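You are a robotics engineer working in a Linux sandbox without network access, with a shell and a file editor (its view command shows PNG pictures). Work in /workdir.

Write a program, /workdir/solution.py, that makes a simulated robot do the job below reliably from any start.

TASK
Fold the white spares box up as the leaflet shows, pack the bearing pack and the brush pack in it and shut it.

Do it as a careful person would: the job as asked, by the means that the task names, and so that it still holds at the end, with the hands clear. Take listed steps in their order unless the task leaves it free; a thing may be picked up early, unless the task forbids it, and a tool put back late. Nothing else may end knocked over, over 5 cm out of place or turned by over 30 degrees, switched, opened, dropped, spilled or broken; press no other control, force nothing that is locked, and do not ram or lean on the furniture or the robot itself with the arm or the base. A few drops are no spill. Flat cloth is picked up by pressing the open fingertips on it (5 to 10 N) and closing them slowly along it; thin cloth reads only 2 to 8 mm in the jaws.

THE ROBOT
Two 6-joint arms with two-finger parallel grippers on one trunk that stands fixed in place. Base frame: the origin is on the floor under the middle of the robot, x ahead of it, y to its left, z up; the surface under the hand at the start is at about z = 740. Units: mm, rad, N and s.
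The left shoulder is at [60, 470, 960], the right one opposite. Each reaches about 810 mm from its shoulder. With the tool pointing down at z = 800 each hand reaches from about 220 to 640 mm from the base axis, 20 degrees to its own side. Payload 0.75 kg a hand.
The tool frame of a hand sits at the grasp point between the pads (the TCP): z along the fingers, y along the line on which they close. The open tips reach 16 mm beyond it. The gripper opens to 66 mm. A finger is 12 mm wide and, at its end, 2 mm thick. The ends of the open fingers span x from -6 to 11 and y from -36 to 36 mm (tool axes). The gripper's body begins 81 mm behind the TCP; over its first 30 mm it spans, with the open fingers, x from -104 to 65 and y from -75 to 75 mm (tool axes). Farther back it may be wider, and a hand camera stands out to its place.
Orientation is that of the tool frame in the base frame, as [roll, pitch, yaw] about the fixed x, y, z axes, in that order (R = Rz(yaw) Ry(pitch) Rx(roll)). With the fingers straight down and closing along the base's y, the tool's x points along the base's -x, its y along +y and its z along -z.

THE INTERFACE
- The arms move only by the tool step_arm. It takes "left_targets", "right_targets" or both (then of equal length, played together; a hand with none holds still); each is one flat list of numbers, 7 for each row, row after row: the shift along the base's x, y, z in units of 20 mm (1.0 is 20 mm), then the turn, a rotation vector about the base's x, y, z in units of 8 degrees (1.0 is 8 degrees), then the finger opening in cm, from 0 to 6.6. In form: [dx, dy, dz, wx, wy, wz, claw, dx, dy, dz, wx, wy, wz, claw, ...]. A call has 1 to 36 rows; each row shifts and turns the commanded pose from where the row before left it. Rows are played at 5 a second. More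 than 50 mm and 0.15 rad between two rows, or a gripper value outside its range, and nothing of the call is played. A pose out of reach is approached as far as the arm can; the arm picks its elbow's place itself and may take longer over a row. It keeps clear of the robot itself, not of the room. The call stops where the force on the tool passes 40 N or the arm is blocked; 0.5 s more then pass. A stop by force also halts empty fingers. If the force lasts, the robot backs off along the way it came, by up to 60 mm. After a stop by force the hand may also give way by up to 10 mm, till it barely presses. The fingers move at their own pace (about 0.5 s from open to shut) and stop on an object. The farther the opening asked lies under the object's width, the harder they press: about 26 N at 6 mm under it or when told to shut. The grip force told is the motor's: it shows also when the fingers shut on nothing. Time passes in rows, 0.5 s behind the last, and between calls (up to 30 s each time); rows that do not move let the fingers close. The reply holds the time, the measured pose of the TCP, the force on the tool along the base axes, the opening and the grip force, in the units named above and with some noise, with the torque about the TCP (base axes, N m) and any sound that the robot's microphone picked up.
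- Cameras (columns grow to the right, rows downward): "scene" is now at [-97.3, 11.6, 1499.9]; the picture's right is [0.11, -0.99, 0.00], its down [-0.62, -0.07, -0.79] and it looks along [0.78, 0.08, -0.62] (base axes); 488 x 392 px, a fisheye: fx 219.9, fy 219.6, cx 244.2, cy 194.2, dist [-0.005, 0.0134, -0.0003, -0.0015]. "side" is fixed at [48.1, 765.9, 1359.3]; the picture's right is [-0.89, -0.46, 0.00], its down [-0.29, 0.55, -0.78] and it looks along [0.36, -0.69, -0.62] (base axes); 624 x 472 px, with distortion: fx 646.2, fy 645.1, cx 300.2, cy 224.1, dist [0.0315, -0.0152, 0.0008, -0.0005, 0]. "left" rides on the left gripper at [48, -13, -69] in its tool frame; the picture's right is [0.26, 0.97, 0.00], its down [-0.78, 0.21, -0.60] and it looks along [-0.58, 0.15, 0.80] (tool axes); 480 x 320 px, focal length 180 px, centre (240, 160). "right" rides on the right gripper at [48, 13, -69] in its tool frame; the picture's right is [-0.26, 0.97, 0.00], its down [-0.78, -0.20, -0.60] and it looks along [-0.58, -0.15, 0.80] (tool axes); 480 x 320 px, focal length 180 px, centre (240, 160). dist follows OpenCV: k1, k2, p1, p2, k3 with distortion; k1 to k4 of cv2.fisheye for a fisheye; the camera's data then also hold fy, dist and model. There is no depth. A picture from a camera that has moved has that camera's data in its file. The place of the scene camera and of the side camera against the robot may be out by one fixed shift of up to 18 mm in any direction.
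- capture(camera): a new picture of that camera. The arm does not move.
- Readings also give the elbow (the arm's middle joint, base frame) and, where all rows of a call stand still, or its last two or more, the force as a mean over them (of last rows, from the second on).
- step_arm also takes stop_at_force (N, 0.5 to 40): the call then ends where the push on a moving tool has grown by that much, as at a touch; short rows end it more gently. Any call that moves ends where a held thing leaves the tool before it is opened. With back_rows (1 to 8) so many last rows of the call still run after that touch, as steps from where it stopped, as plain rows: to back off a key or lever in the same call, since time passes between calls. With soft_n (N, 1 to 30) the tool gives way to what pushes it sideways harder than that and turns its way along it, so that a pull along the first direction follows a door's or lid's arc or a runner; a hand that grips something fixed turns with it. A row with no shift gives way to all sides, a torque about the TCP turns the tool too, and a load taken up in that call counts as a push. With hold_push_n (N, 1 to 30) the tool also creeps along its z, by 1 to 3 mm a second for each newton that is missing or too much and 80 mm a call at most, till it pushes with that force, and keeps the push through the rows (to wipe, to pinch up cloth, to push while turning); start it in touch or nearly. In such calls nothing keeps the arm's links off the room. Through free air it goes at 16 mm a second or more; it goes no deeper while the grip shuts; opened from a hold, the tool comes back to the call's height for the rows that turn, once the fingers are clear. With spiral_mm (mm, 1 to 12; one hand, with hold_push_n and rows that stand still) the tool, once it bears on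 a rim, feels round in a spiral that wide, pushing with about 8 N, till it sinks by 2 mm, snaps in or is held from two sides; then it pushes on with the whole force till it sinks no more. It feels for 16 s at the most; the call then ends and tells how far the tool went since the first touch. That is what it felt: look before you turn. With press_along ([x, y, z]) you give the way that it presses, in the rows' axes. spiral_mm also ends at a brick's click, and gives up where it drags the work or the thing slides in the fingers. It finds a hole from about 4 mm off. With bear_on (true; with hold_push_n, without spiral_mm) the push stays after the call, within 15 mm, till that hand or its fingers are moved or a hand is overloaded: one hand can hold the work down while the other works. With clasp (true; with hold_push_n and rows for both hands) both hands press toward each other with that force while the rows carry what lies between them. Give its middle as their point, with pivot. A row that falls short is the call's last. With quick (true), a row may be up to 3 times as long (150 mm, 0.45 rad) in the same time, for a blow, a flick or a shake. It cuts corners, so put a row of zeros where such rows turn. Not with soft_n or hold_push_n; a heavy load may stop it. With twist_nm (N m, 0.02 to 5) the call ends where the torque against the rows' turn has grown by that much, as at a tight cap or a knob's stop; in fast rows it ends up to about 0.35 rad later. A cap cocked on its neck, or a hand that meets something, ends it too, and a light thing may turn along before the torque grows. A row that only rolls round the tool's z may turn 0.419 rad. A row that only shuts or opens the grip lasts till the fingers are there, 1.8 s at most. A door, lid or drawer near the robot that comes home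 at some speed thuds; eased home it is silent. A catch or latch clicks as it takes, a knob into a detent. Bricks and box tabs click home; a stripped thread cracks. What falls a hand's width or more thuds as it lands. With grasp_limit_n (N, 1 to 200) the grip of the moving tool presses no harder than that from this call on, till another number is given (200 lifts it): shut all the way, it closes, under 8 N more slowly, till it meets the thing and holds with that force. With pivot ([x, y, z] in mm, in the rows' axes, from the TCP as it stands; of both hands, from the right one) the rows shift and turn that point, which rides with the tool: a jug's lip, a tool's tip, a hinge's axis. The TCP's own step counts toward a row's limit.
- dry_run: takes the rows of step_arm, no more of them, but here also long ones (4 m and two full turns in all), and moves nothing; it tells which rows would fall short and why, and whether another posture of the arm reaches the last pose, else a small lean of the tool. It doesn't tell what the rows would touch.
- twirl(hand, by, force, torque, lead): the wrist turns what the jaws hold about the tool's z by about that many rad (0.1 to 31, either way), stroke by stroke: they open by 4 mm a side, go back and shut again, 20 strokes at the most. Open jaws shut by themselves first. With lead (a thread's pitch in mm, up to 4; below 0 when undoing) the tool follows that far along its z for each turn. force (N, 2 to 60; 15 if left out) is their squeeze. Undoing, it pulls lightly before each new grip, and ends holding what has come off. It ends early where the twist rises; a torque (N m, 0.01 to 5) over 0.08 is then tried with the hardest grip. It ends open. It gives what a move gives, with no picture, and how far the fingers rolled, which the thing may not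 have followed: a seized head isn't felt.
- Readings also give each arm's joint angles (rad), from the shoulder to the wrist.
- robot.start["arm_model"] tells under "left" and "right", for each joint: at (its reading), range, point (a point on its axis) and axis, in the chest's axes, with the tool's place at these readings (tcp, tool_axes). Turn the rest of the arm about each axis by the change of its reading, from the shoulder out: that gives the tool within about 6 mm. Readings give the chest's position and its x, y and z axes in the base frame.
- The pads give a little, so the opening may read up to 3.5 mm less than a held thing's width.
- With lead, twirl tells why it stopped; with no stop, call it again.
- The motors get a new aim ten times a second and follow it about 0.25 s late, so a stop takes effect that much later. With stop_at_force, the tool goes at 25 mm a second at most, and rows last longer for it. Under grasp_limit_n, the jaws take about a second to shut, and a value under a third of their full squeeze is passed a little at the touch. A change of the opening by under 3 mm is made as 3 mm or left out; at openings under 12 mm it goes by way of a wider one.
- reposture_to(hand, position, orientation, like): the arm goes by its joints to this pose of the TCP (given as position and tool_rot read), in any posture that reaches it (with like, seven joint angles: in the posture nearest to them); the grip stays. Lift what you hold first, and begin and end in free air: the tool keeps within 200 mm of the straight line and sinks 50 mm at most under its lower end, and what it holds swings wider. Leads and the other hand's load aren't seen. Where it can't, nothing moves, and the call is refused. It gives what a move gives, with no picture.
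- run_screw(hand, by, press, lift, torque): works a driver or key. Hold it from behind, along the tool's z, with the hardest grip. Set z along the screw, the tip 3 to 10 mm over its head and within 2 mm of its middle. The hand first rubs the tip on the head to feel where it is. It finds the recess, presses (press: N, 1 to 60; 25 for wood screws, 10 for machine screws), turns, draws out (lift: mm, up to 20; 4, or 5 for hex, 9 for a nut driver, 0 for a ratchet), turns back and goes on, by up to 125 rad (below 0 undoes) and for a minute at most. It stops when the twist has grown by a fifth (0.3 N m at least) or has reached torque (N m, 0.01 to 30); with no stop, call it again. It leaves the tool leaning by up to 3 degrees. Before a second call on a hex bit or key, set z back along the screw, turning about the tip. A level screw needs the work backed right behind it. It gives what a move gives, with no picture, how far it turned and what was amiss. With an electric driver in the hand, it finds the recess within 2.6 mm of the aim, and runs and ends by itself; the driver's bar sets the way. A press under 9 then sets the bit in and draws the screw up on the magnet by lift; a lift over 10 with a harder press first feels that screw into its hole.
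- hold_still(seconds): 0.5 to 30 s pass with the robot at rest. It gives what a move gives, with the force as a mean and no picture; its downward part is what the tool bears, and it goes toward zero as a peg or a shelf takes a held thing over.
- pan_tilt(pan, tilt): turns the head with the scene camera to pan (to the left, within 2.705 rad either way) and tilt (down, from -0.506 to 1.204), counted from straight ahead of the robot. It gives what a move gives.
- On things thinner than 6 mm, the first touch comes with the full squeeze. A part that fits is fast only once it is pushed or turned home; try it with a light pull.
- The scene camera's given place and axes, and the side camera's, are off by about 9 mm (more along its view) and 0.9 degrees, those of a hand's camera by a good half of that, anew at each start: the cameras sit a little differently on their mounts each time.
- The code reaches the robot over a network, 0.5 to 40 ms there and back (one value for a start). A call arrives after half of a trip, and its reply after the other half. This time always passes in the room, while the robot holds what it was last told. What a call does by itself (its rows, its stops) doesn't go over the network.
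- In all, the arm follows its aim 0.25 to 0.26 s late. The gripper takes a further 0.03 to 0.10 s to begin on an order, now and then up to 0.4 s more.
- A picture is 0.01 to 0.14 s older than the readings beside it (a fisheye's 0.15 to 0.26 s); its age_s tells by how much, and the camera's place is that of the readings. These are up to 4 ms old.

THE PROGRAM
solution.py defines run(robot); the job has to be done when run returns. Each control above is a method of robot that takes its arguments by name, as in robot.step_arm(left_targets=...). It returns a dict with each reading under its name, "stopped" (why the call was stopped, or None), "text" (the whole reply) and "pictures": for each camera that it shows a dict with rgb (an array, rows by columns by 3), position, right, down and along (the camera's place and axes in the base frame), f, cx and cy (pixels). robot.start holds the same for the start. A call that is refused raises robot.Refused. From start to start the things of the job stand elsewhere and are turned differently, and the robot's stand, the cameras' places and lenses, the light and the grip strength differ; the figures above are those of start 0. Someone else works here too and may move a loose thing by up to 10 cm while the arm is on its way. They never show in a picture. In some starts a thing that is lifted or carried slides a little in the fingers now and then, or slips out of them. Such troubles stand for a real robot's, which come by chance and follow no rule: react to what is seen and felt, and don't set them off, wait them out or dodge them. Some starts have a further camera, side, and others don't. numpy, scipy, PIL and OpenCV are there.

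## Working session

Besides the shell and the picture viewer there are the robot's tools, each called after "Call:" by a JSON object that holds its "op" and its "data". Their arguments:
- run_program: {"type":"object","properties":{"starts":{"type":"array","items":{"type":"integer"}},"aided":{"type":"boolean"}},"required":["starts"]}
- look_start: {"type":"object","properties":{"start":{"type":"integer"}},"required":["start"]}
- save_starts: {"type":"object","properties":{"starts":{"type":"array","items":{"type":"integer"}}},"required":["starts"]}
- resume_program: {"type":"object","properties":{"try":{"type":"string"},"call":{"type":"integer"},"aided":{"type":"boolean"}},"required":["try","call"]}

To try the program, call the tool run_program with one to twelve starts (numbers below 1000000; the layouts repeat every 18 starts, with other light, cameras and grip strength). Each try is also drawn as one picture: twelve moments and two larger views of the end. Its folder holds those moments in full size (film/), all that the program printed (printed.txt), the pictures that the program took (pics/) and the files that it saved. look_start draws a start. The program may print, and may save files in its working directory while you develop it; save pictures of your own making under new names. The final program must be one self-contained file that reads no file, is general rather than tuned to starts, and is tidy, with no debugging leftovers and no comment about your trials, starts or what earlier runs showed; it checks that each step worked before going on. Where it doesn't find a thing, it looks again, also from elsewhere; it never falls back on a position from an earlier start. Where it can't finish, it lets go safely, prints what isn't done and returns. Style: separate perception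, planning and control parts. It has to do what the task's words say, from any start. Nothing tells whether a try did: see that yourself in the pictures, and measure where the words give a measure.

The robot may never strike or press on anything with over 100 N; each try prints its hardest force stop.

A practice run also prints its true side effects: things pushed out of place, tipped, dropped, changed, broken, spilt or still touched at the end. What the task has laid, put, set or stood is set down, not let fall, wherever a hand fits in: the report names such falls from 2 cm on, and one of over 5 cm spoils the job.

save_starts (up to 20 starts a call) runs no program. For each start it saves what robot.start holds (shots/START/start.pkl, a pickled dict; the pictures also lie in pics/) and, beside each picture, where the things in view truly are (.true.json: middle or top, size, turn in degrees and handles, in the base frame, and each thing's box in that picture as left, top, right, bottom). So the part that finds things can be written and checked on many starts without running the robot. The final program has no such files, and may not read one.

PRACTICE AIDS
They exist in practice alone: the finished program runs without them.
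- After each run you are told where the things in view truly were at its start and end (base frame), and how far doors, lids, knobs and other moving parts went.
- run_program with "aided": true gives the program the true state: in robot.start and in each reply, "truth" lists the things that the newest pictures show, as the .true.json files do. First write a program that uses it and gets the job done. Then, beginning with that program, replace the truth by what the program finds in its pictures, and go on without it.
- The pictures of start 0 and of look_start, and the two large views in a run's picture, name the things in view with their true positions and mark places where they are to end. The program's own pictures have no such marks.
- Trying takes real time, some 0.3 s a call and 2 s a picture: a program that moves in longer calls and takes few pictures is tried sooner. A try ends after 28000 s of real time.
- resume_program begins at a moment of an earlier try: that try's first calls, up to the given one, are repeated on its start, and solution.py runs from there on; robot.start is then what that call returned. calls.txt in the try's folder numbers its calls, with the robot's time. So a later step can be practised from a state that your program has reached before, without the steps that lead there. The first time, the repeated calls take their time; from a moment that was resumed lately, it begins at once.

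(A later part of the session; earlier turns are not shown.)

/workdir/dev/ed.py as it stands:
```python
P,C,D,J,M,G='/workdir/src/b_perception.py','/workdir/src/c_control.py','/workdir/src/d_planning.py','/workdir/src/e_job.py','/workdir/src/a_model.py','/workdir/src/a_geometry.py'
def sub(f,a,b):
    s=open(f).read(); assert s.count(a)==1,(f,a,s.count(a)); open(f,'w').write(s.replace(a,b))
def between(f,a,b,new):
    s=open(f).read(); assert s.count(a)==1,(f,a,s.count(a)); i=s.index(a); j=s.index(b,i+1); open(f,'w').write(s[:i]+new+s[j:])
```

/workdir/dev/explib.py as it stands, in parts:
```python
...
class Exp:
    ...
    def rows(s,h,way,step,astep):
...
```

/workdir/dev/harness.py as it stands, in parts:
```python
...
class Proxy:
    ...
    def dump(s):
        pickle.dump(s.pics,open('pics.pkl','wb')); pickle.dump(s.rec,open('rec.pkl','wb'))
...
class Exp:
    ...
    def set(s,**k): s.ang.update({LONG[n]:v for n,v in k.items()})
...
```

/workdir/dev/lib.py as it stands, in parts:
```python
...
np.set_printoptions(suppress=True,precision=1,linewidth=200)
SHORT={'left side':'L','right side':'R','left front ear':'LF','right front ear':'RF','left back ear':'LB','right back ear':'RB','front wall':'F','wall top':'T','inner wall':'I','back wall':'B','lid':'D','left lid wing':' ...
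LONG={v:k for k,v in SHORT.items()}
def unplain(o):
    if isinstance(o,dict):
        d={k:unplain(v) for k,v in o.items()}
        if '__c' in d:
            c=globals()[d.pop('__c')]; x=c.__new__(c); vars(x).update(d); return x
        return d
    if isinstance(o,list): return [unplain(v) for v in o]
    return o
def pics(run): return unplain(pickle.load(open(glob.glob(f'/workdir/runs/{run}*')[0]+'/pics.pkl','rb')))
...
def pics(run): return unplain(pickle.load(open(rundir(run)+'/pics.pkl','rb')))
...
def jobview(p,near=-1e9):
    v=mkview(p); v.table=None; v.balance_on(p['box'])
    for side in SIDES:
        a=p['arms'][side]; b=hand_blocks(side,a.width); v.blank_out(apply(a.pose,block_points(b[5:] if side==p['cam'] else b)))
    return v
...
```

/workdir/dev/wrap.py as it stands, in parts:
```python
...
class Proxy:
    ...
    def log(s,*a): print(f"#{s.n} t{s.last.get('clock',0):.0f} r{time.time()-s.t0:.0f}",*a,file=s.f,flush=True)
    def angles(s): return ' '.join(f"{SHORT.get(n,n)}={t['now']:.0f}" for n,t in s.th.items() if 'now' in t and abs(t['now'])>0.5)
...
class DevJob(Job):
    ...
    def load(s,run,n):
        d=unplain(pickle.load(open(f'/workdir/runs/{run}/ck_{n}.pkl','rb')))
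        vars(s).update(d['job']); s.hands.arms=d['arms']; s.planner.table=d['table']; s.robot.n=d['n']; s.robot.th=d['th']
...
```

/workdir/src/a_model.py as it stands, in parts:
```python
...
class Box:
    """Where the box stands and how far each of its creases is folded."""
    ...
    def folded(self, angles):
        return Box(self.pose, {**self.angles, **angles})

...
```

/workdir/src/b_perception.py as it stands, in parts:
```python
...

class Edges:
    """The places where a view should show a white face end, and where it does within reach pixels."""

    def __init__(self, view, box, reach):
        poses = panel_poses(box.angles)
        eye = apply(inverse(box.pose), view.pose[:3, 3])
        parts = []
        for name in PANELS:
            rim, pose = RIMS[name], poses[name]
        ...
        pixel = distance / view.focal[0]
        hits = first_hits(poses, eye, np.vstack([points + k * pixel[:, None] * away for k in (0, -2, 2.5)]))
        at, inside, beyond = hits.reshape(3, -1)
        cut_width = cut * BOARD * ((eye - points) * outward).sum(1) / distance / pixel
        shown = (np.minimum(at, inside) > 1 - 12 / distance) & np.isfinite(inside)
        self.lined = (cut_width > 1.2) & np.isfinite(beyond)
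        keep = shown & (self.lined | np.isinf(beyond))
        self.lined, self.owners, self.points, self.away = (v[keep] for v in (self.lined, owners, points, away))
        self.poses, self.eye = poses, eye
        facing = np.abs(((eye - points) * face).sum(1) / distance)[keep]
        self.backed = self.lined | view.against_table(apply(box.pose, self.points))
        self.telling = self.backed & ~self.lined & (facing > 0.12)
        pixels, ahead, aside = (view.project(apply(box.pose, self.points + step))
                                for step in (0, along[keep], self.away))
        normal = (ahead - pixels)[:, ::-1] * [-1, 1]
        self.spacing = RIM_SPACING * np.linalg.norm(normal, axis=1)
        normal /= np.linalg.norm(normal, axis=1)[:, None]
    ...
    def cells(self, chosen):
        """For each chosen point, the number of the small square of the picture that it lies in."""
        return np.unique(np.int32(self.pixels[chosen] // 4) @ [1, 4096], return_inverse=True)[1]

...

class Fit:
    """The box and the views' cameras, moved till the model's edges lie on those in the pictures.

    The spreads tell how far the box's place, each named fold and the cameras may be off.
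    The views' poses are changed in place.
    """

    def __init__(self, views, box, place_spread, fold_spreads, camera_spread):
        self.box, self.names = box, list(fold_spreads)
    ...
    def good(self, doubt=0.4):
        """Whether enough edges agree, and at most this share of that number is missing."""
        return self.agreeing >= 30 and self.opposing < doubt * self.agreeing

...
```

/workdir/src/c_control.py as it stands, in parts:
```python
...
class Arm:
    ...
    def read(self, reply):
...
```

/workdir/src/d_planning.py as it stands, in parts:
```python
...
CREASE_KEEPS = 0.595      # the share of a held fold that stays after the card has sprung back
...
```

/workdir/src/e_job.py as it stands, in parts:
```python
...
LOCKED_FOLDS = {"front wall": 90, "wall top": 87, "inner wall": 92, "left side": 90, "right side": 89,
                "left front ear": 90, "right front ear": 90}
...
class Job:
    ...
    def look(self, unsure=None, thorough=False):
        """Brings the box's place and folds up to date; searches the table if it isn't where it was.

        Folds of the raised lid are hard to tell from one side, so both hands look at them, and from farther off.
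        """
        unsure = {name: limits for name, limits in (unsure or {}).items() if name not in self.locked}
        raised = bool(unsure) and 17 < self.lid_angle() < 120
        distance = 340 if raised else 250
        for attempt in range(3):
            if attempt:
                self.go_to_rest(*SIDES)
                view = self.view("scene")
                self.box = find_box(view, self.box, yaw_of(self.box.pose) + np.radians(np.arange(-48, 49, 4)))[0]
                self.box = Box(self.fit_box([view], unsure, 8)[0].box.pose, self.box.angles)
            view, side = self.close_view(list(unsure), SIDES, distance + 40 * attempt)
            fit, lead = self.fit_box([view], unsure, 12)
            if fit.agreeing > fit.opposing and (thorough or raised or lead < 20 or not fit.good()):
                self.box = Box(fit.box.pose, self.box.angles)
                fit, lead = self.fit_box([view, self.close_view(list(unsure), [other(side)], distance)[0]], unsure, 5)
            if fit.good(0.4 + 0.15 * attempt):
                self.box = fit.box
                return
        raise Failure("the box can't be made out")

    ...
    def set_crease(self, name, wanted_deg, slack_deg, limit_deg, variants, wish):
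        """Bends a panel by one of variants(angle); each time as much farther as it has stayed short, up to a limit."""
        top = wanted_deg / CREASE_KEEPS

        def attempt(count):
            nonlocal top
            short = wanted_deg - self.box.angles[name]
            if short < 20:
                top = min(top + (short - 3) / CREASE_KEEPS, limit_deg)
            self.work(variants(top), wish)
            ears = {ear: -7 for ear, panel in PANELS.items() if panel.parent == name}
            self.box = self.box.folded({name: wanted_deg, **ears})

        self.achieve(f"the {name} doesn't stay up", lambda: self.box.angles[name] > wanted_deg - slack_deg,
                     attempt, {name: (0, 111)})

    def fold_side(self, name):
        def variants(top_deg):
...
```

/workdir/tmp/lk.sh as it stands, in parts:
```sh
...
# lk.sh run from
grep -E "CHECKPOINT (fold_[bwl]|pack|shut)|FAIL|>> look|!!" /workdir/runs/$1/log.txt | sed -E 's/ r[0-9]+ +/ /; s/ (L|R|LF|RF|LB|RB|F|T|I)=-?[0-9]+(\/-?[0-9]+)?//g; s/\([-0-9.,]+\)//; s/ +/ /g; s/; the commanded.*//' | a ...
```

View /workdir/tmp/m.png

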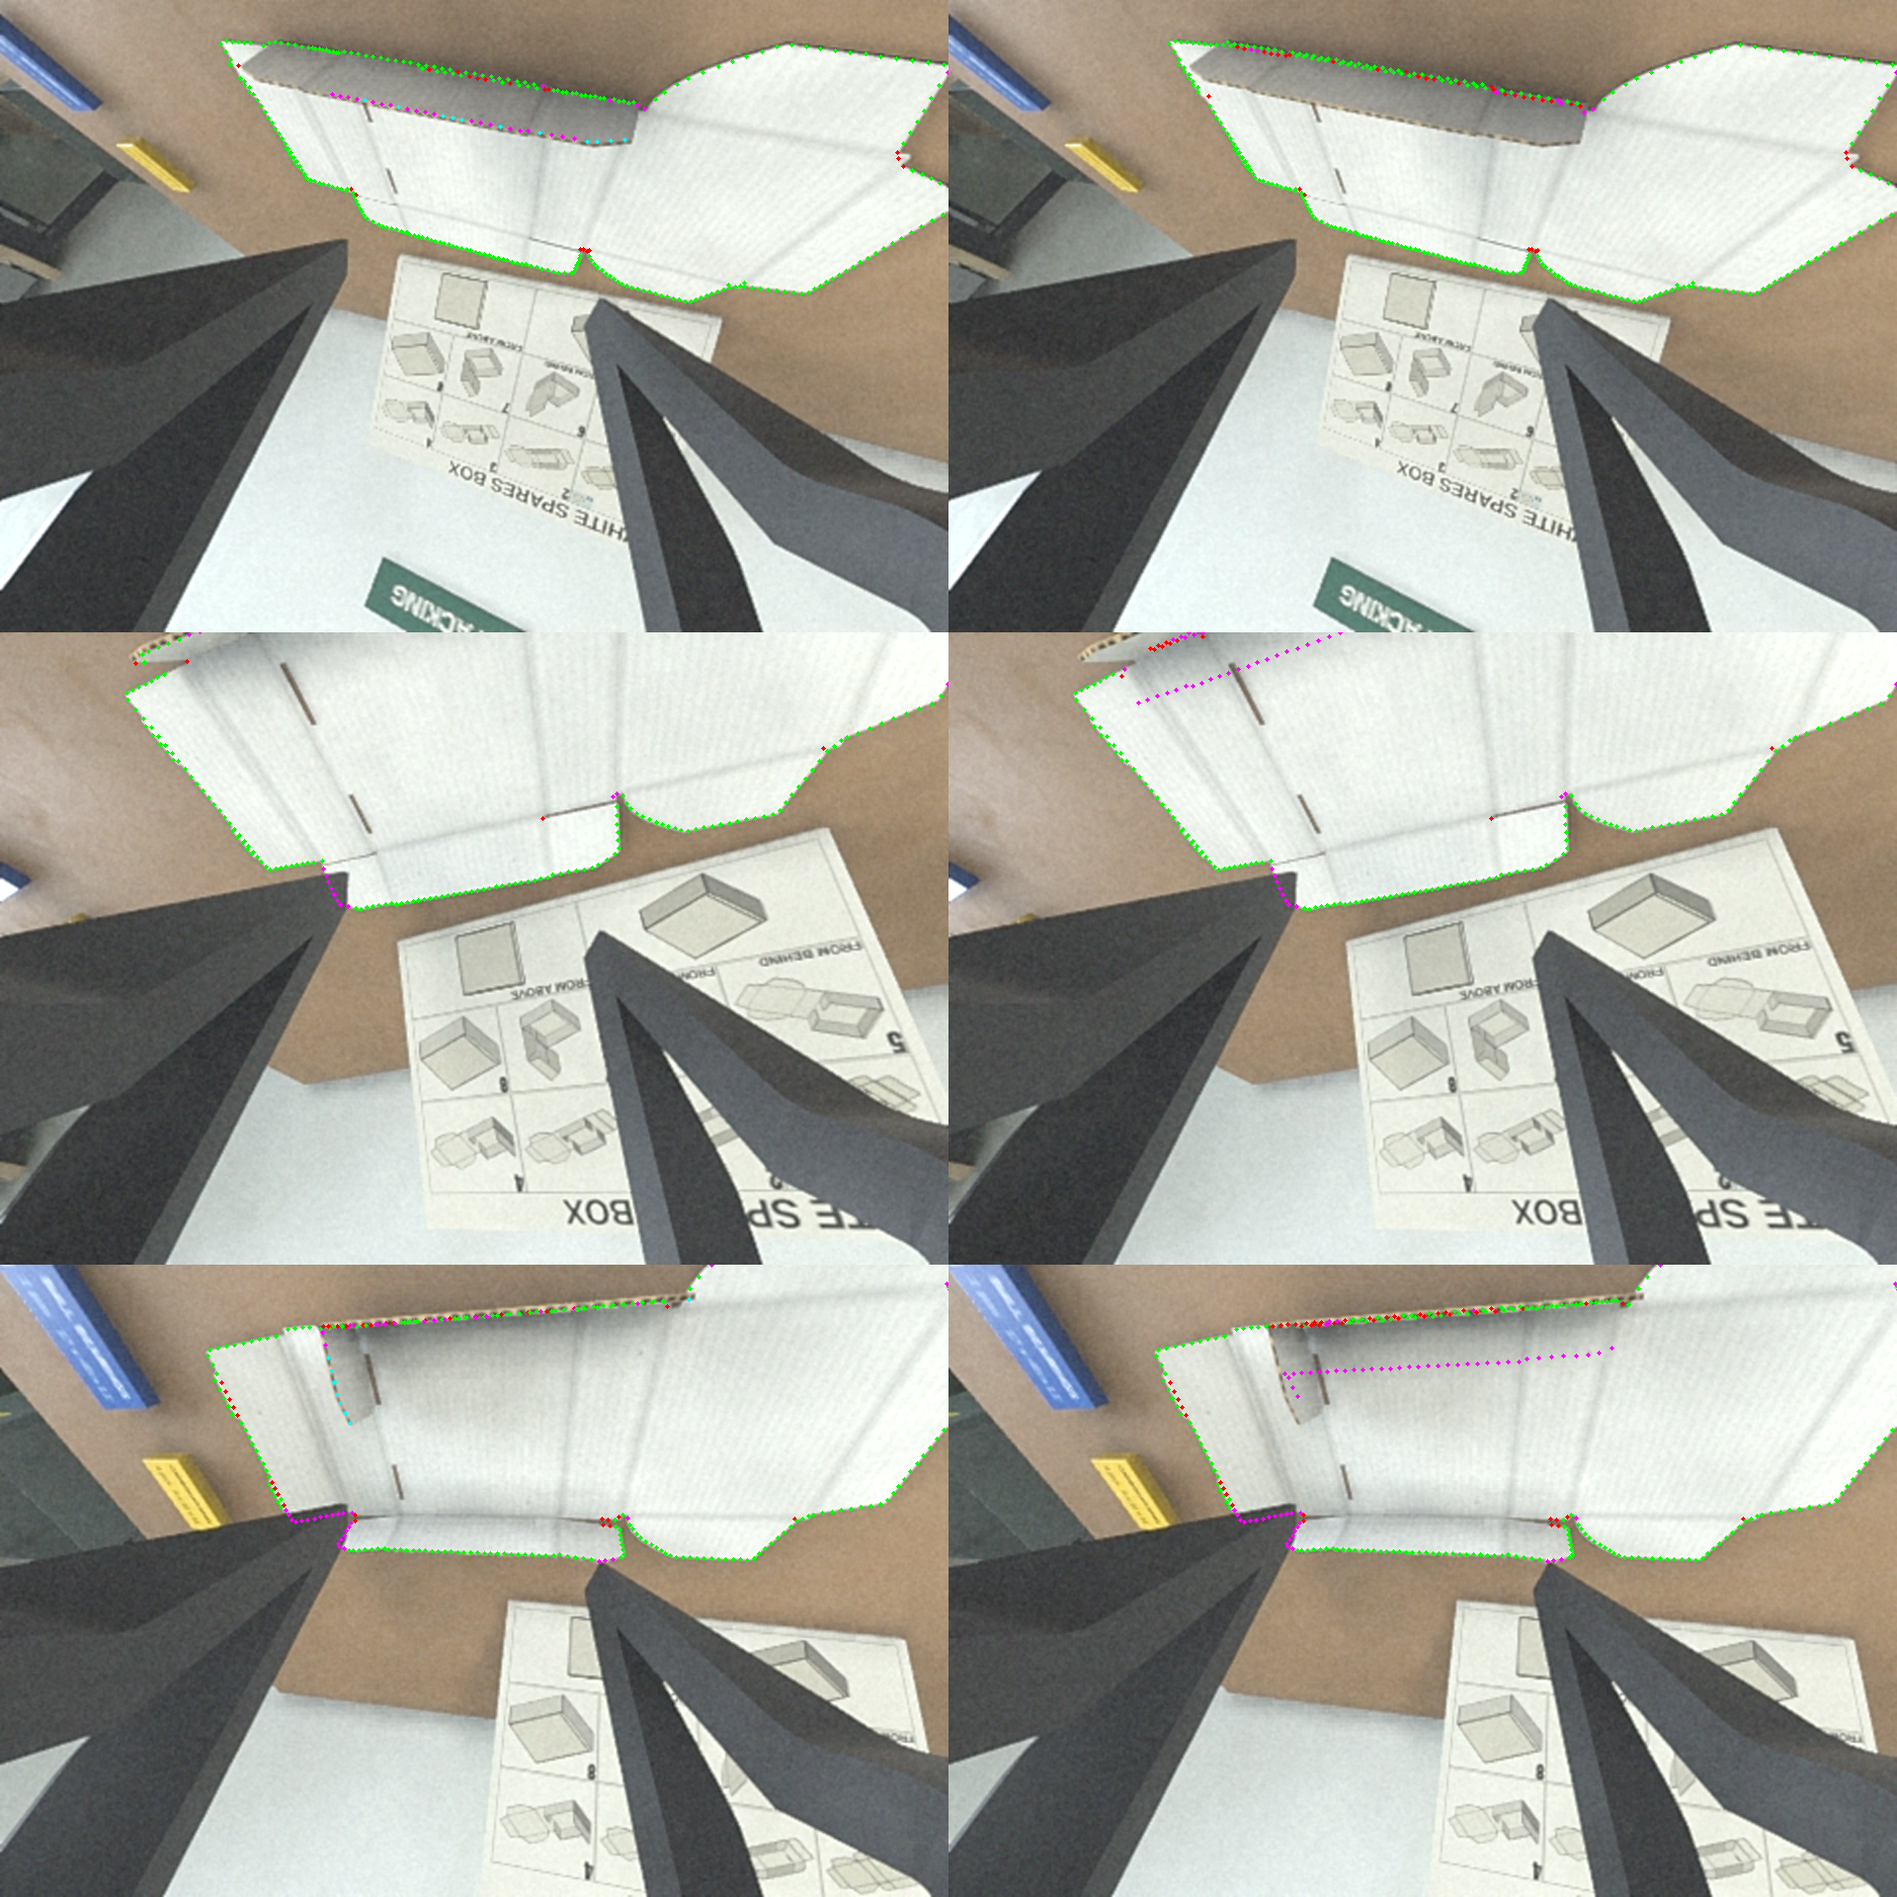

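```bash
cd /workdir && cat > tmp/lerr.py <<'E'
import sys,re,glob
for d in sorted(glob.glob(f'/workdir/runs/{sys.argv[1]}_*')):
    out=[];prev={}
    for l in open(d+'/log.txt'):
        if 'FAIL in' in l and ('work' in l or 'carry' in l or 'fold' in l): out.append(l.split()[0]+' FAIL '+l.split(' : ')[-1].strip()[:40])
        if '!!' in l and 'left the tool' not in l and 'click' not in l: out.append(l.split()[0]+' '+l.split('!!')[1].strip()[:50])
        if '>> look' in l:
            bad={n:(int(a),int(b)) for n,a,b in re.findall(r'(\w+)=(-?\d+)/(-?\d+)',l) if abs(int(a)-int(b))>8}
            new={n:v for n,v in bad.items() if n not in prev}
            prev=bad
            if new: out.append(l.split()[0]+' '+' '.join(f'{n}={a}/{b}' for n,(a,b) in new.items()))
    print(d[-3:],' | '.join(out))
E
python tmp/lerr.py 070
```

```text
180 #102 L=112/82 | #126 FAIL the box isn't where it was | #229 LF=-4/89 | #245 FAIL the right hand doesn't hold what it shou | #269 FAIL the right hand doesn't hold what it shou | #297 FAIL the right hand doesn't hold what it shou | #321 FAIL the right hand doesn't hold what it shou | #349 FAIL the right hand doesn't hold what it shou | #367 FAIL the left front ear doesn't stay in: the 
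181 #621 B=74/88 | #634 LB=81/90 | #640 B=79/88 LW=70/93
182 #678 B=79/88 | #685 RW=72/93
183 #590 LW=82/93
184 #605 FAIL the right hand doesn't hold what it shou
185 #648 LW=82/93
186 #56 FAIL the right hand doesn't hold what it shou | #260 RF=98/88 | #638 B=78/88
187 #619 B=79/88
188 #108 stopped in row 3 (left hand): the force on the too | #108 FAIL a move was stopped | #349 FAIL the right hand doesn't hold what it shou | #361 T=0/14 I=93/79 | #387 FAIL the right hand doesn't hold what it shou | #724 B=79/88 | #730 LW=82/94
189 #612 D=84/94
190 #624 B=79/88 | #629 D=103/94 LW=82/91
191 
```

```bash
cd /workdir && sed -n '/def viewpoints/,/def stands_well/p' src/d_planning.py; grep -n "CREASE_KEEPS" src/*.py | head
```

```text
    def viewpoints(self, side, distances, leans_deg, rolls_deg, focus, swing_deg=0.0):
        """Tool poses whose camera has the focus in the middle of what the fingers leave free."""
        heading = np.arctan2(*(focus - SHOULDERS[side])[1::-1])
        sight = CAMERA_MOUNTS[side][:3, :3] @ unit([0, -85, 180])
        for distance, lean, roll in itertools.product(distances, leans_deg, rolls_deg):
            rotation = (turn(Z * heading) @ turn(-Y * np.radians(lean)) @ turn(X * np.radians(swing_deg))
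                        @ turn(Z * np.radians(roll)) @ DOWN)
            yield make_pose(rotation, focus - rotation @ (CAMERA_MOUNTS[side][:3, 3] + distance * sight))

    def good_viewpoints(self, choices, box, targets):
        """The safe ones of these (side, tool pose); first those that best show the targets against the table."""
        def worth(choice):
            camera = choice[1] @ CAMERA_MOUNTS[choice[0]]
            local, backed = apply(inverse(camera), targets), self.table.is_free(onto_table(camera, targets))
            across, down = (local[:, :2] / np.maximum(local[:, 2:], 1) * 180).T
            free = (np.abs(across) < 230) & (down > -152) & (down < np.interp(np.abs(across), [70, 170], [-28, 5]))
            return (free * (0.5 + backed) / np.linalg.norm(local, axis=1) ** 0.5).sum()

        rim = box.rim_points()
        for side, pose in sorted(choices, key=worth, reverse=True):
            q = self.hands[side].joints_for(pose)
            if q is not None and self.joint_margin(side, q) > 5:
                hand = self.hand(side, q, 66)
                if self.room_margin(hand) > 20 and outside_blocks(hand[1], apply(inverse(pose), rim)).min() > 45 \
                        and tip_of(pose)[2] > TABLE_Z + 65:
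                    yield side, pose
src/d_planning.py:10:CREASE_KEEPS = 0.595      # the share of a held fold that stays after the card has sprung back
src/d_planning.py:138:    back = arc(top_deg, min(CREASE_KEEPS * top_deg - 12, 75), -6)
src/d_planning.py:154:    eased_deg = CREASE_KEEPS * top_deg + 3
src/e_job.py:354:        top = wanted_deg / CREASE_KEEPS
src/e_job.py:360:                top = min(top + (short - 3) / CREASE_KEEPS, limit_deg)
src/e_job.py:378:            top = wanted_deg / CREASE_KEEPS + 4 * count
```

```bash
cd /workdir && ls runs | tail -60 | tr '\n' ' '; nproc; cat > tmp/mkset.py <<'E'
# collects hand views of looks that had one unsure fold
import sys; sys.path.insert(0,'/workdir/dev')
from lib import *
import os
EXP={'left side':{22.5:(0,51),86:(0,111)},'right side':{22.5:(0,51),86:(0,111)},'inner wall':{26:(0,51)},'lid flap':{26:(0,51),70:(0,111)},
 'left front ear':{89:(-51,111)},'right front ear':{89:(-51,111)},'left back ear':{92:(-51,111)},'right back ear':{92:(-51,111)},
 'left lid wing':{62:(0,76),95:(0,111)},'right lid wing':{62:(0,76),95:(0,111)}}
out=[]
for d in sorted(glob.glob('/workdir/runs/0[5-9]*')):
    if not os.path.exists(d+'/pics.pkl') or not glob.glob(d+'/ck_*.pkl'): continue
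    run=os.path.basename(d)
    if int(run[:3])<int(sys.argv[1]): continue
    try: P=pics(run); T=unplain(pickle.load(open(sorted(glob.glob(d+'/ck_*.pkl'))[0],'rb')))['table']
    except Exception as e: print(run,e); continue
    k=0
    for p in P:
        if p['cam']=='scene' or not p['tag'].startswith('look') or p['box'] is None: continue
        for name,opts in EXP.items():
            a=p['box'].angles.get(name)
            if a in opts and name in p['truth']:
                out.append(dict(run=run,p=p,name=name,exp=a,rng=opts[a],table=T)); k+=1
    print(run,k,end='; ')
def plain(o):
    if isinstance(o,(Box,Arm,Table)): return {'__c':type(o).__name__,**{k:plain(v) for k,v in vars(o).items()}}
    if isinstance(o,dict): return {k:plain(v) for k,v in o.items()}
    if isinstance(o,list): return [plain(v) for v in o]
    return o
pickle.dump(plain(out),open('/workdir/tmp/set.pkl','wb')); print(len(out))
E
python tmp/mkset.py 50
```

```text
058_start134 058_start135 058_start136 058_start137 059_start138 059_start139 059_start140 059_start141 059_start142 059_start143 059_start156 059_start157 059_start158 059_start159 059_start160 059_start161 060_start120 061_start120 062_start120 063_start120 064_start144 064_start145 064_start146 064_start147 064_start148 064_start149 064_start150 064_start151 064_start152 064_start153 064_start154 064_start155 065_start150 066_start148 067_start148 068_start166 068_start167 068_start168 068_start170 068_start171 068_start172 068_start174 068_start175 068_start176 068_start177 068_start178 068_start179 069_start167 070_start180 070_start181 070_start182 070_start183 070_start184 070_start185 070_start186 070_start187 070_start188 070_start189 070_start190 070_start191 2
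050_start18 9; 050_start25 10; 050_start26 10; 050_start27 11; 050_start29 10; 050_start34 18; 050_start37 9; 050_start39 10; 050_start49 9; 050_start53 10; 051_start25 9; 051_start26 10; 051_start27 12; 051_start40 10; 051_start42 9; 051_start46 9; 051_start48 12; 051_start53 10; 051_start55 11; 053_start110 Ran out of input
053_start114 Ran out of input
053_start120 Ran out of input
053_start121 Ran out of input
053_start122 Ran out of input
053_start123 Ran out of input
053_start124 Ran out of input
053_start125 Ran out of input
054_start110 11; 054_start114 12; 054_start120 11; 054_start121 11; 054_start122 13; 054_start123 9; 054_start124 10; 054_start125 9; 055_start121 0; 056_start121 0; 057_start121 0; 060_start120 1; 061_start120 0; 062_start120 0; 063_start120 0; 064_start144 23; 064_start145 19; 064_start146 20; 064_start147 18; 064_start148 29; 064_start149 18; 064_start150 23; 064_start151 18; 064_start152 29; 064_start153 24; 064_start154 33; 064_start155 23; 065_start150 6; 066_start148 3; 067_start148 8; 068_start166 18; 068_start167 14; 068_start168 17; 068_start170 17; 068_start171 19; 068_start172 18; 068_start174 19; 068_start175 18; 068_start176 16; 068_start177 18; 068_start178 20; 068_start179 17; 069_start167 0; 070_start180 7; 070_start181 21; 070_start182 23; 070_start183 21; 070_start184 22; 070_start185 21; 070_start186 20; 070_start187 21; 070_start188 21; 070_start189 20; 070_start190 21; 070_start191 22; 1030
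```

```bash
cd /workdir && cat > tmp/ev1.py <<'E'
import sys; sys.path.insert(0,'/workdir/dev')
from lib import *
import inspect
src=open('/workdir/src/b_perception.py').read()
i=src.index('class Edges'); j=src.index('class Fit')
exec(src[i:j].replace("self.poses, self.eye = poses, eye","self.poses, self.eye = poses, eye; self.cw=cut_width[keep]"))
S=unplain(pickle.load(open('/workdir/tmp/set.pkl','rb')))
k=int(sys.argv[1]); out=[]
for idx,s in list(enumerate(S))[k::2]:
    p=s['p']; name=s['name']
    v=jobview(p); v.table=s['table']; box=p['box']
    locked=box.angles['front wall']==90
    loose=[n for n,a in box.angles.items() if a and not(locked and n in LOCKED_FOLDS)]
    spreads={**dict.fromkeys(loose,2.5),name:4.0}
    b=Box(Fit([v],box,12,spreads,0.4).box.pose,box.angles)
    grid=np.arange(s['rng'][0],s['rng'][1]+1,3.0); rows=[]
    for a in grid:
        e=Edges(v,b.folded({name:a}),3); L=np.minimum(e.spacing,8)
        ex=np.minimum(np.bincount(e.cells(e.found),(L*np.exp(-(e.shift/2)**2))[e.found]),8).sum()
        m=e.clear&~e.found
        rows.append([ex,L[m&e.backed&~e.lined].sum(),L[m&~e.backed].sum()]+[L[m&e.lined&(e.cw>=lo)&(e.cw<hi)].sum() for lo,hi in ((0,1.6),(1.6,2.2),(2.2,99))]+[L[e.found&e.lined].sum()])
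    out.append(dict(idx=idx,run=s['run'],n=p['n'],name=name,exp=s['exp'],true=p['truth'][name]['now'],grid=grid,rows=np.array(rows)))
pickle.dump(out,open(f'/workdir/tmp/ev{k}.pkl','wb'))
E
(OMP_NUM_THREADS=1 python tmp/ev1.py 0 & OMP_NUM_THREADS=1 python tmp/ev1.py 1; wait) 2>&1 | tail -5; ls -la tmp/ev?.pkl
```

```text
-rw-r--r-- 1 agent agent 1305855 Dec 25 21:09 tmp/ev0.pkl
-rw-r--r-- 1 agent agent 1230714 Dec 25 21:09 tmp/ev1.pkl
```

```bash
cd /workdir && cat > tmp/ev2.py <<'E'
import pickle,numpy as np
D=sum((pickle.load(open(f'/workdir/tmp/ev{k}.pkl','rb')) for k in (0,1)),[])
def ev(w,cap=None,prior=(4,6),show=False,only=None):
    bad=sure=second=0; L=[]
    for d in D:
        if only and not d['run'].startswith(only): continue
        g=d['grid']; s=d['rows']@np.array(w)
        s=s-np.minimum(np.abs(g-d['exp'])/prior[0],prior[1])
        if cap is not None and d['exp']>60: s=np.where(g<=d['exp']+cap,s,-1e4)
        b=g[s.argmax()]; lead=s.max()-s[np.abs(g-b)>10].max()
        wrong=abs(b-d['true'])>10
        bad+=wrong; sure+=wrong and lead>=20; second+=lead<20
        if wrong and (lead>=20 or show>1): L.append(f"{d['run'][:3]}/{d['run'][9:]}#{d['n']} {d['name']} exp{d['exp']} got{b:.0f} true{d['true']:.0f} lead{lead:.0f}")
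    print(w,'cap',cap,'prior',prior,'wrong',bad,'wrong&sure',sure,'unsure',second)
    if show: print('\n'.join(sorted(L)))
if __name__=='__main__':
    ev([1,-1,0,-1,-1,-1,0],show=1)
    for cap in (None,10):
        for w in ([1,-1,0,-1,-1,-1,0],[1,-1,0,0,-1,-1,0],[1,-1,0,0,-.5,-1,0],[1,-1,0,0,0,0,0],[1,-1,0,-.5,-.5,-.5,0],[1,-1,0,-.5,-.5,-.5,.5],[1,-1,0,-.3,-.3,-.3,1],[1,-1,0,-1,-1,-1,1],[1,-1,0,0,0,0,1]):
            ev(w,cap)
E
python tmp/ev2.py
```

```text
[1, -1, 0, -1, -1, -1, 0] cap None prior (4, 6) wrong 73 wrong&sure 26 unsure 176
050/34#101 left side exp86 got111 true83 lead82
050/39#102 left side exp86 got72 true85 lead45
051/42#154 right side exp86 got93 true83 lead65
054/121#114 left side exp86 got105 true84 lead75
064/145#567 left lid wing exp95 got36 true95 lead71
064/145#626 right lid wing exp95 got111 true96 lead28
064/146#496 left lid wing exp95 got36 true95 lead36
064/146#554 right lid wing exp95 got33 true69 lead24
064/147#470 left lid wing exp95 got39 true96 lead48
064/148#535 left lid wing exp95 got42 true61 lead37
064/148#563 left lid wing exp95 got39 true95 lead47
064/149#551 left lid wing exp95 got39 true100 lead42
064/150#596 left lid wing exp95 got36 true50 lead46
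064/151#497 left lid wing exp95 got39 true101 lead43
064/152#531 left lid wing exp62 got51 true61 lead21
064/153#540 left lid wing exp95 got39 true94 lead71
064/154#581 right lid wing exp62 got72 true61 lead27
064/155#503 left lid wing exp95 got36 true94 lead24
066/148#574 right lid wing exp62 got72 true62 lead22
068/170#101 left side exp86 got72 true83 lead60
068/170#430 left lid wing exp62 got51 true62 lead39
068/174#575 lid flap exp70 got54 true66 lead30
068/175#116 left side exp86 got99 true84 lead44
070/180#102 left side exp86 got111 true82 lead116
070/186#540 lid flap exp70 got111 true68 lead42
070/191#471 left lid wing exp95 got111 true89 lead24
[1, -1, 0, -1, -1, -1, 0] cap None prior (4, 6) wrong 73 wrong&sure 26 unsure 176
[1, -1, 0, 0, -1, -1, 0] cap None prior (4, 6) wrong 84 wrong&sure 35 unsure 174
[1, -1, 0, 0, -0.5, -1, 0] cap None prior (4, 6) wrong 83 wrong&sure 36 unsure 183
[1, -1, 0, 0, 0, 0, 0] cap None prior (4, 6) wrong 113 wrong&sure 42 unsure 271
[1, -1, 0, -0.5, -0.5, -0.5, 0] cap None prior (4, 6) wrong 89 wrong&sure 26 unsure 191
[1, -1, 0, -0.5, -0.5, -0.5, 0.5] cap None prior (4, 6) wrong 68 wrong&sure 25 unsure 146
[1, -1, 0, -0.3, -0.3, -0.3, 1] cap None prior (4, 6) wrong 68 wrong&sure 30 unsure 136
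[1, -1, 0, -1, -1, -1, 1] cap None prior (4, 6) wrong 59 wrong&sure 29 unsure 125
[1, -1, 0, 0, 0, 0, 1] cap None prior (4, 6) wrong 73 wrong&sure 39 unsure 140
[1, -1, 0, -1, -1, -1, 0] cap 10 prior (4, 6) wrong 65 wrong&sure 24 unsure 155
[1, -1, 0, 0, -1, -1, 0] cap 10 prior (4, 6) wrong 70 wrong&sure 28 unsure 147
[1, -1, 0, 0, -0.5, -1, 0] cap 10 prior (4, 6) wrong 71 wrong&sure 30 unsure 156
[1, -1, 0, 0, 0, 0, 0] cap 10 prior (4, 6) wrong 99 wrong&sure 35 unsure 241
[1, -1, 0, -0.5, -0.5, -0.5, 0] cap 10 prior (4, 6) wrong 76 wrong&sure 19 unsure 174
[1, -1, 0, -0.5, -0.5, -0.5, 0.5] cap 10 prior (4, 6) wrong 56 wrong&sure 21 unsure 128
[1, -1, 0, -0.3, -0.3, -0.3, 1] cap 10 prior (4, 6) wrong 59 wrong&sure 26 unsure 122
[1, -1, 0, -1, -1, -1, 1] cap 10 prior (4, 6) wrong 53 wrong&sure 26 unsure 115
[1, -1, 0, 0, 0, 0, 1] cap 10 prior (4, 6) wrong 61 wrong&sure 32 unsure 118
```

```bash
cd /workdir && for d in runs/070_start18[1-9] runs/070_start19?; do echo "== $d"; awk '/CHECKPOINT shut/{f=1} f' $d/log.txt | grep -E ">> look|FAIL|-- work|!!" | sed -E 's/ r[0-9]+ +/ /; s/ (L|R|LF|RF|LB|RB|F|T|I)=-?[0-9]+(\/-?[0-9]+)?//g; s/\([-0-9.,]+\)//; s/ +/ /g; s/; the commanded.*//' | cut -c1-130; done
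```

```text
== runs/070_start181
#596 t1118 -- work 
#621 t1174 >> look cpu3.7 err [ 3.2 -3.2 -0.5 0.3] B=74/88 D=95/94 K=88/86 LW=93/93 RW=95/93
#634 t1220 >> look cpu28.4 err [ 3.9 -1.8 -0.5 0.7] B=82/88 D=96/94 K=88/86 LW=93/93 RW=95/93
#640 t1238 >> look cpu2.4 err [ 2.5 1.4 -0.5 0.4] B=79/88 D=100/94 K=88/86 LW=70/93 RW=95/93
#645 t1249 >> look cpu1.2 err [ 3.6 -2.6 -0.5 0.9] B=82/88 D=97/94 K=88/86 LW=70/93 RW=96/93
== runs/070_start182
#652 t1350 -- work 
#678 t1417 >> look cpu6.6 err [-3.5 -7.8 -1.2 -0.1] B=79/88 D=99/94 K=88/86 LW=90/90 RW=93/93
#680 t1427 >> look cpu0.4 err [-1.4 -9.5 -1.2 -0.2] B=74/88 D=99/94 K=88/86 LW=90/90 RW=93/93
#685 t1439 >> look cpu1.7 err [-0.6 -9.2 -1.2 -0. ] B=82/88 D=94/94 K=88/86 LW=90/90 RW=72/93
== runs/070_start183
#562 t1118 -- work 
#587 t1181 >> look cpu7.2 err [ 3.7 -6.6 0.6 1.1] B=80/88 D=96/94 K=88/86 LW=93/93 RW=95/95
#590 t1196 >> look cpu1.0 err [ 5.7 -2.4 0.6 0.7] B=83/88 D=97/94 K=88/86 LW=82/93 RW=95/95
#595 t1207 >> look cpu1.2 err [ 6.6 -6.8 0.6 0.8] B=81/88 D=97/94 K=88/86 LW=84/93 RW=96/95
== runs/070_start184
#660 t1338 -- work 
#686 t1405 >> look cpu3.5 err [ -0.9 -10.2 0.1 0.9] B=80/88 D=99/94 K=88/86 LW=93/93 RW=94/94
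#691 t1418 >> look cpu1.3 err [-0.3 -1.6 0.1 -0.4] B=81/88 D=99/94 K=88/86 LW=93/93 RW=94/94
#697 t1432 >> look cpu1.3 err [ 3.6 -10.6 0.1 0.4] B=83/88 D=100/94 K=88/86 LW=93/93 RW=93/94
== runs/070_start185
#616 t1284 -- work 
#642 t1353 >> look cpu3.8 err [-2.1 -6.9 0.1 0.7] B=80/88 D=97/94 K=88/86 LW=93/93 RW=94/94
#648 t1369 >> look cpu2.3 err [-0.8 -4.7 0.1 0. ] B=82/88 D=97/94 K=88/86 LW=82/93 RW=94/94
#661 t1405 >> look cpu3.0 err [-2.7 -5.8 0.1 0.6] B=80/88 D=99/94 K=88/86 LW=82/93 RW=93/94
== runs/070_start186
#607 t1267 -- work 
#633 t1336 >> look cpu3.4 err [ 6.5 -4.8 1.1 0.5] B=80/88 D=97/94 K=88/86 LW=92/93 RW=94/94
#638 t1349 >> look cpu1.2 err [8.3 0.3 1.1 0. ] B=78/88 D=100/94 K=88/86 LW=93/93 RW=94/94
#643 t1362 >> look cpu1.3 err [ 8.3 -5. 1.1 0.1] B=81/88 D=101/94 K=88/86 LW=93/93 RW=93/94
== runs/070_start187
#593 t1227 -- work 
#619 t1295 >> look cpu6.7 err [-0.2 -3.4 -0.6 0.6] B=79/88 D=99/94 K=88/86 LW=93/94 RW=90/90
#624 t1311 >> look cpu1.3 err [ 3.2 2.9 -0.6 0.3] B=78/88 D=102/94 K=88/86 LW=93/94 RW=90/90
#629 t1324 >> look cpu1.2 err [ 3.3 -2.4 -0.6 0.4] B=81/88 D=102/94 K=88/86 LW=93/94 RW=90/90
== runs/070_start188
#698 t1509 -- work 
#724 t1576 >> look cpu7.2 err [ 2.8 -2.4 -0.9 0.9] B=79/88 D=97/94 K=88/85 LW=92/94 RW=94/95
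#730 t1596 >> look cpu2.2 err [ 2.9 2.3 -0.9 -0.1] B=83/88 D=97/94 K=88/85 LW=82/94 RW=94/95
#736 t1614 >> look cpu1.2 err [ 4.5 -4.6 -0.9 0.8] B=82/88 D=98/94 K=88/85 LW=82/94 RW=93/95
== runs/070_start189
#582 t1199 -- work 
#612 t1283 >> look cpu10.7 err [-6.5 -1.5 0.3 -0.7] B=93/88 D=84/94 K=88/86 LW=89/90 RW=94/94
#617 t1295 >> look cpu1.2 err [-3. -9.5 0.3 -0.6] B=92/88 D=87/94 K=88/86 LW=82/90 RW=94/94
#622 t1308 >> look cpu1.2 err [-1.5 -9.9 0.3 -1. ] B=92/88 D=86/94 K=89/86 LW=83/90 RW=93/94
== runs/070_start190
#598 t1227 -- work 
#624 t1294 >> look cpu6.9 err [-2.3 -2.5 0.7 0.4] B=79/88 D=100/94 K=88/86 LW=90/91 RW=94/95
#629 t1311 >> look cpu1.3 err [2.9 1.8 0.7 0.1] B=76/88 D=103/94 K=88/86 LW=82/91 RW=94/95
#635 t1326 >> look cpu1.3 err [ 1.7 -1. 0.7 0.4] B=81/88 D=104/94 K=88/86 LW=82/91 RW=93/95
== runs/070_start191
#609 t1274 -- work 
#635 t1341 >> look cpu3.6 err [-4.7 -5.6 0.1 0.3] B=81/88 D=99/94 K=88/86 LW=88/89 RW=94/94
#641 t1357 >> look cpu1.2 err [-0.9 -3.4 0.1 -0.6] B=82/88 D=98/94 K=88/86 LW=82/89 RW=94/94
#647 t1375 >> look cpu1.3 err [-0.8 2.2 0.1 -0.1] B=88/88 D=98/94 K=88/86 LW=82/89 RW=93/94
```

```bash
cd /workdir && python - <<'E'
import sys; sys.path.insert(0,'/workdir/dev')
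from ed import *
sub(J,"""            if fit.agreeing > fit.opposing and (thorough or raised or lead < 20 or not fit.good()):
""","""            surprising = any(abs(fit.box.angles[name] - self.box.angles[name]) > 7 for name in unsure)
            if fit.agreeing > fit.opposing and (thorough or raised or surprising or lead < 20 or not fit.good()):
""")
sub(J,"""        Folds of the raised lid are hard to tell from one side, so both hands look at them, and from farther off.
""","""        The other hand looks too where a view is unclear or shows something unexpected, and at the raised lid.
""")
sub(J,"""                     attempt, {name: (0, 111)})

    def fold_side""","""                     attempt, {name: (0, CREASE_KEEPS * limit_deg + 7)})

    def fold_side""")
E
sed -n 100,112p runs/070_start188/log.txt | cut -c1-200;  grep -n -B12 -A12 "stopped in row" runs/070_start188/log.txt | cut -c1-220 | tail -26
```

```text
#82 t124 r178      free  r tip[  0.7 -63.3 101.5] lag[0.7 1.7 1.5] F[-5. -6.  1.] w0.0 |  
#83 t124 r179       fit 44 4
#83 t124 r179   >> confirm right cpu0.1 (413.6,129.6,739.1,-0.3) err [ 1.2  2.6 -0.9  0.6] L=19/18
#84 t126 r181      free  r tip[ -0.7 -64.8  23.9] lag[-0.7  0.2  1.9] F[-4. -4.  2.] w0.0 |  
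#85 t126 r181      free  r tip[ -0.8 -65.2   9.5] lag[-0.8 -0.2 -0.5] F[-4. -5.  2.] w0.0 |  
#86 t127 r182      TOUCH  r tip[ -1.1 -64.3   3.4] lag[-1.1  0.7 -1.6] F[ -9. -10.  14.] w0.0 | L=18 
#87 t128 r184      TOUCH  r tip[ -1.  -64.    3.3] lag[-1.   1.  -1.7] F[ -8. -10.  23.] w0.0 | L=18 
#88 t131 r189      free  l tip[-113.7   57.4   93.3] lag[-1.8 -0.6 -1.3] F[0. 1. 2.] w66.0 |  
#89 t131 r191       fit 68 1
#89 t131 r191   >> confirm left cpu0.1 (412.3,127.7,739.1,-0.9) err [-0.3  0.1 -0.9  0.1] L=19/18
#90 t133 r192      free  l tip[-113.7   58.4    8.7] lag[-1.9  0.4 -0.9] F[ 1. -1.  2.] w66.0 |  
#91 t137 r200      TOUCH  l tip[-18.   56.1  32.9] lag[-0.4 -1.9  5.5] F[-10.   6.   9.] w66.0 | LF=-3 L=137 LB=-3 
#92 t137 r201      free  l tip[-15.8  56.3  31.1] lag[ 1.8 -1.7  3.7] F[-0.  0. 16.] w66.0 |  
--
714-#587 t1251 r1482 -- work 
715-#589 t1260 r1489      free  r tip[ -0.2   1.1 103.6] lag[-0.2  1.1  3.6] F[-5. -6.  1.] w66.0 |  
716-#590 t1260 r1489       fit 71 28
717-#590 t1260 r1489   >> confirm right cpu0.1 (384.9,45.1,739.1,-0.5) err [ 2.3 -0.3 -0.9  0.5] F=90/90 T=87/89 I=92/91 B=39/41 D=3/1 K=22/22 L=90/89 LW=93/94 LF=90/90 LB=86/89 R=89/89 RW=60/61 RF=90/90 RB=86/90
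718-#591 t1262 r1490      free  r tip[-0.8  0.1 23.4] lag[-0.8  0.1  1.4] F[1. 1. 1.] w66.0 |  
719-#592 t1262 r1490      free  r tip[-2.6 -2.9  6. ] lag[-2.6 -2.9 -4. ] F[-5. -6.  2.] w66.0 |  
720-#593 t1263 r1491      TOUCH  r tip[-0.  -0.8  2.8] lag[-0.  -0.8 -2.2] F[-3. -6. 12.] w66.0 | I=91 LF=90 L=89 T=89 F=90 LB=89 RF=90 B=40 R=89 LW=94 RB=90 D=1 K=22 RW=61 
721-#594 t1264 r1492      TOUCH  r tip[-0.  -0.6  2.7] lag[-0.  -0.6 -2.3] F[ -6. -10.  26.] w66.0 | I=91 LF=90 L=89 T=89 F=90 LB=89 RF=90 B=40 R=89 LW=94 RB=90 D=1 K=22 RW=61 
722-#595 t1267 r1496      free  l tip[ 91.2 274.4 158.9] lag[-0.3  0.5  0.1] F[-5. -0.  1.] w58.9 |  
723-#596 t1267 r1497       fit 29 3
724-#596 t1267 r1497   >> confirm left cpu0.1 (384.9,45.1,739.1,-0.5) err [ 1.3 -0.9 -0.9  0.7] F=90/90 T=87/89 I=92/91 B=39/40 D=3/1 K=22/22 L=90/89 LW=93/94 LF=90/90 LB=86/89 R=89/89 RW=60/61 RF=90/90 RB=86/90
725-#597 t1268 r1498      free  l tip[ 89.9 217.9 109.2] lag[-1.6  0.1  0.1] F[0. 0. 1.] w58.9 |  
726:#598 t1274 r1505    !! stopped in row 22 (left hand): the held thing left the tool; the commanded pose is now the measured one
727-#598 t1274 r1505      TOUCH  l tip[ 54.  210.  119.8] lag[0. 0. 0.] F[-1. -0.  0.] w13.9 | I=91 LF=90 L=89 T=89 F=90 LB=89 RF=90 B=40 R=89 LW=94 RB=90 D=1 K=19 RW=160 STOPPED
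728-#599 t1274 r1506      TOUCH  l tip[ 53.3 210.3 119.3] lag[ 2.5  1.7 -0.2] F[ 8.  0. -1.] w13.9 | I=91 LF=90 L=89 T=89 F=90 LB=89 RF=90 B=40 R=89 LW=94 RB=90 D=1 K=19 RW=160 
729-#601 t1287 r1518      TOUCH  l tip[ 78.9 211.  114.2] lag[-0.5 -0.5 -2.1] F[-5.  0.  2.] w61.1 | I=91 LF=90 L=89 T=89 F=90 LB=89 RF=90 B=40 R=89 LW=94 RB=90 D=3 K=22 RW=96 
730-#602 t1288 r1519      free  l tip[ 77.9 266.8 163.7] lag[-1.5 -0.7 -2.5] F[ 0.  0. -4.] w61.1 |  
731-#603 t1291 r1521      free  l tip[-88.  355.7 244.4] lag[ 0.1  1.6 -0.5] F[4. 0. 1.] w61.1 |  
732-#604 t1292 r1522      free  r tip[-0.2 -2.5 89.1] lag[-0.2 -2.5 -5.9] F[-1. -2. -3.] w66.0 |  
733-#605 t1296 r1525      free  r tip[ -80.9 -445.3  243.6] lag[ 0.   0.6 -1.3] F[5. 2. 1.] w66.0 |  
734-#606 t1302 r1527      free  l tip[ 46.2  99.1 317.5] lag[ 0.2  0.8 -0.6] F[-7.  6. -4.] w64.2 |  
735-#607 t1302 r1528       fit 129 26
736-#607 t1302 r1528       fit 133 26
737-#607 t1302 r1529       fit 135 23
738-#608 t1308 r1532      free  l tip[-83.5 348.5 243.7] lag[ 0.2 -0.6 -1.2] F[ 3. -2.  1.] w64.2 |  
```

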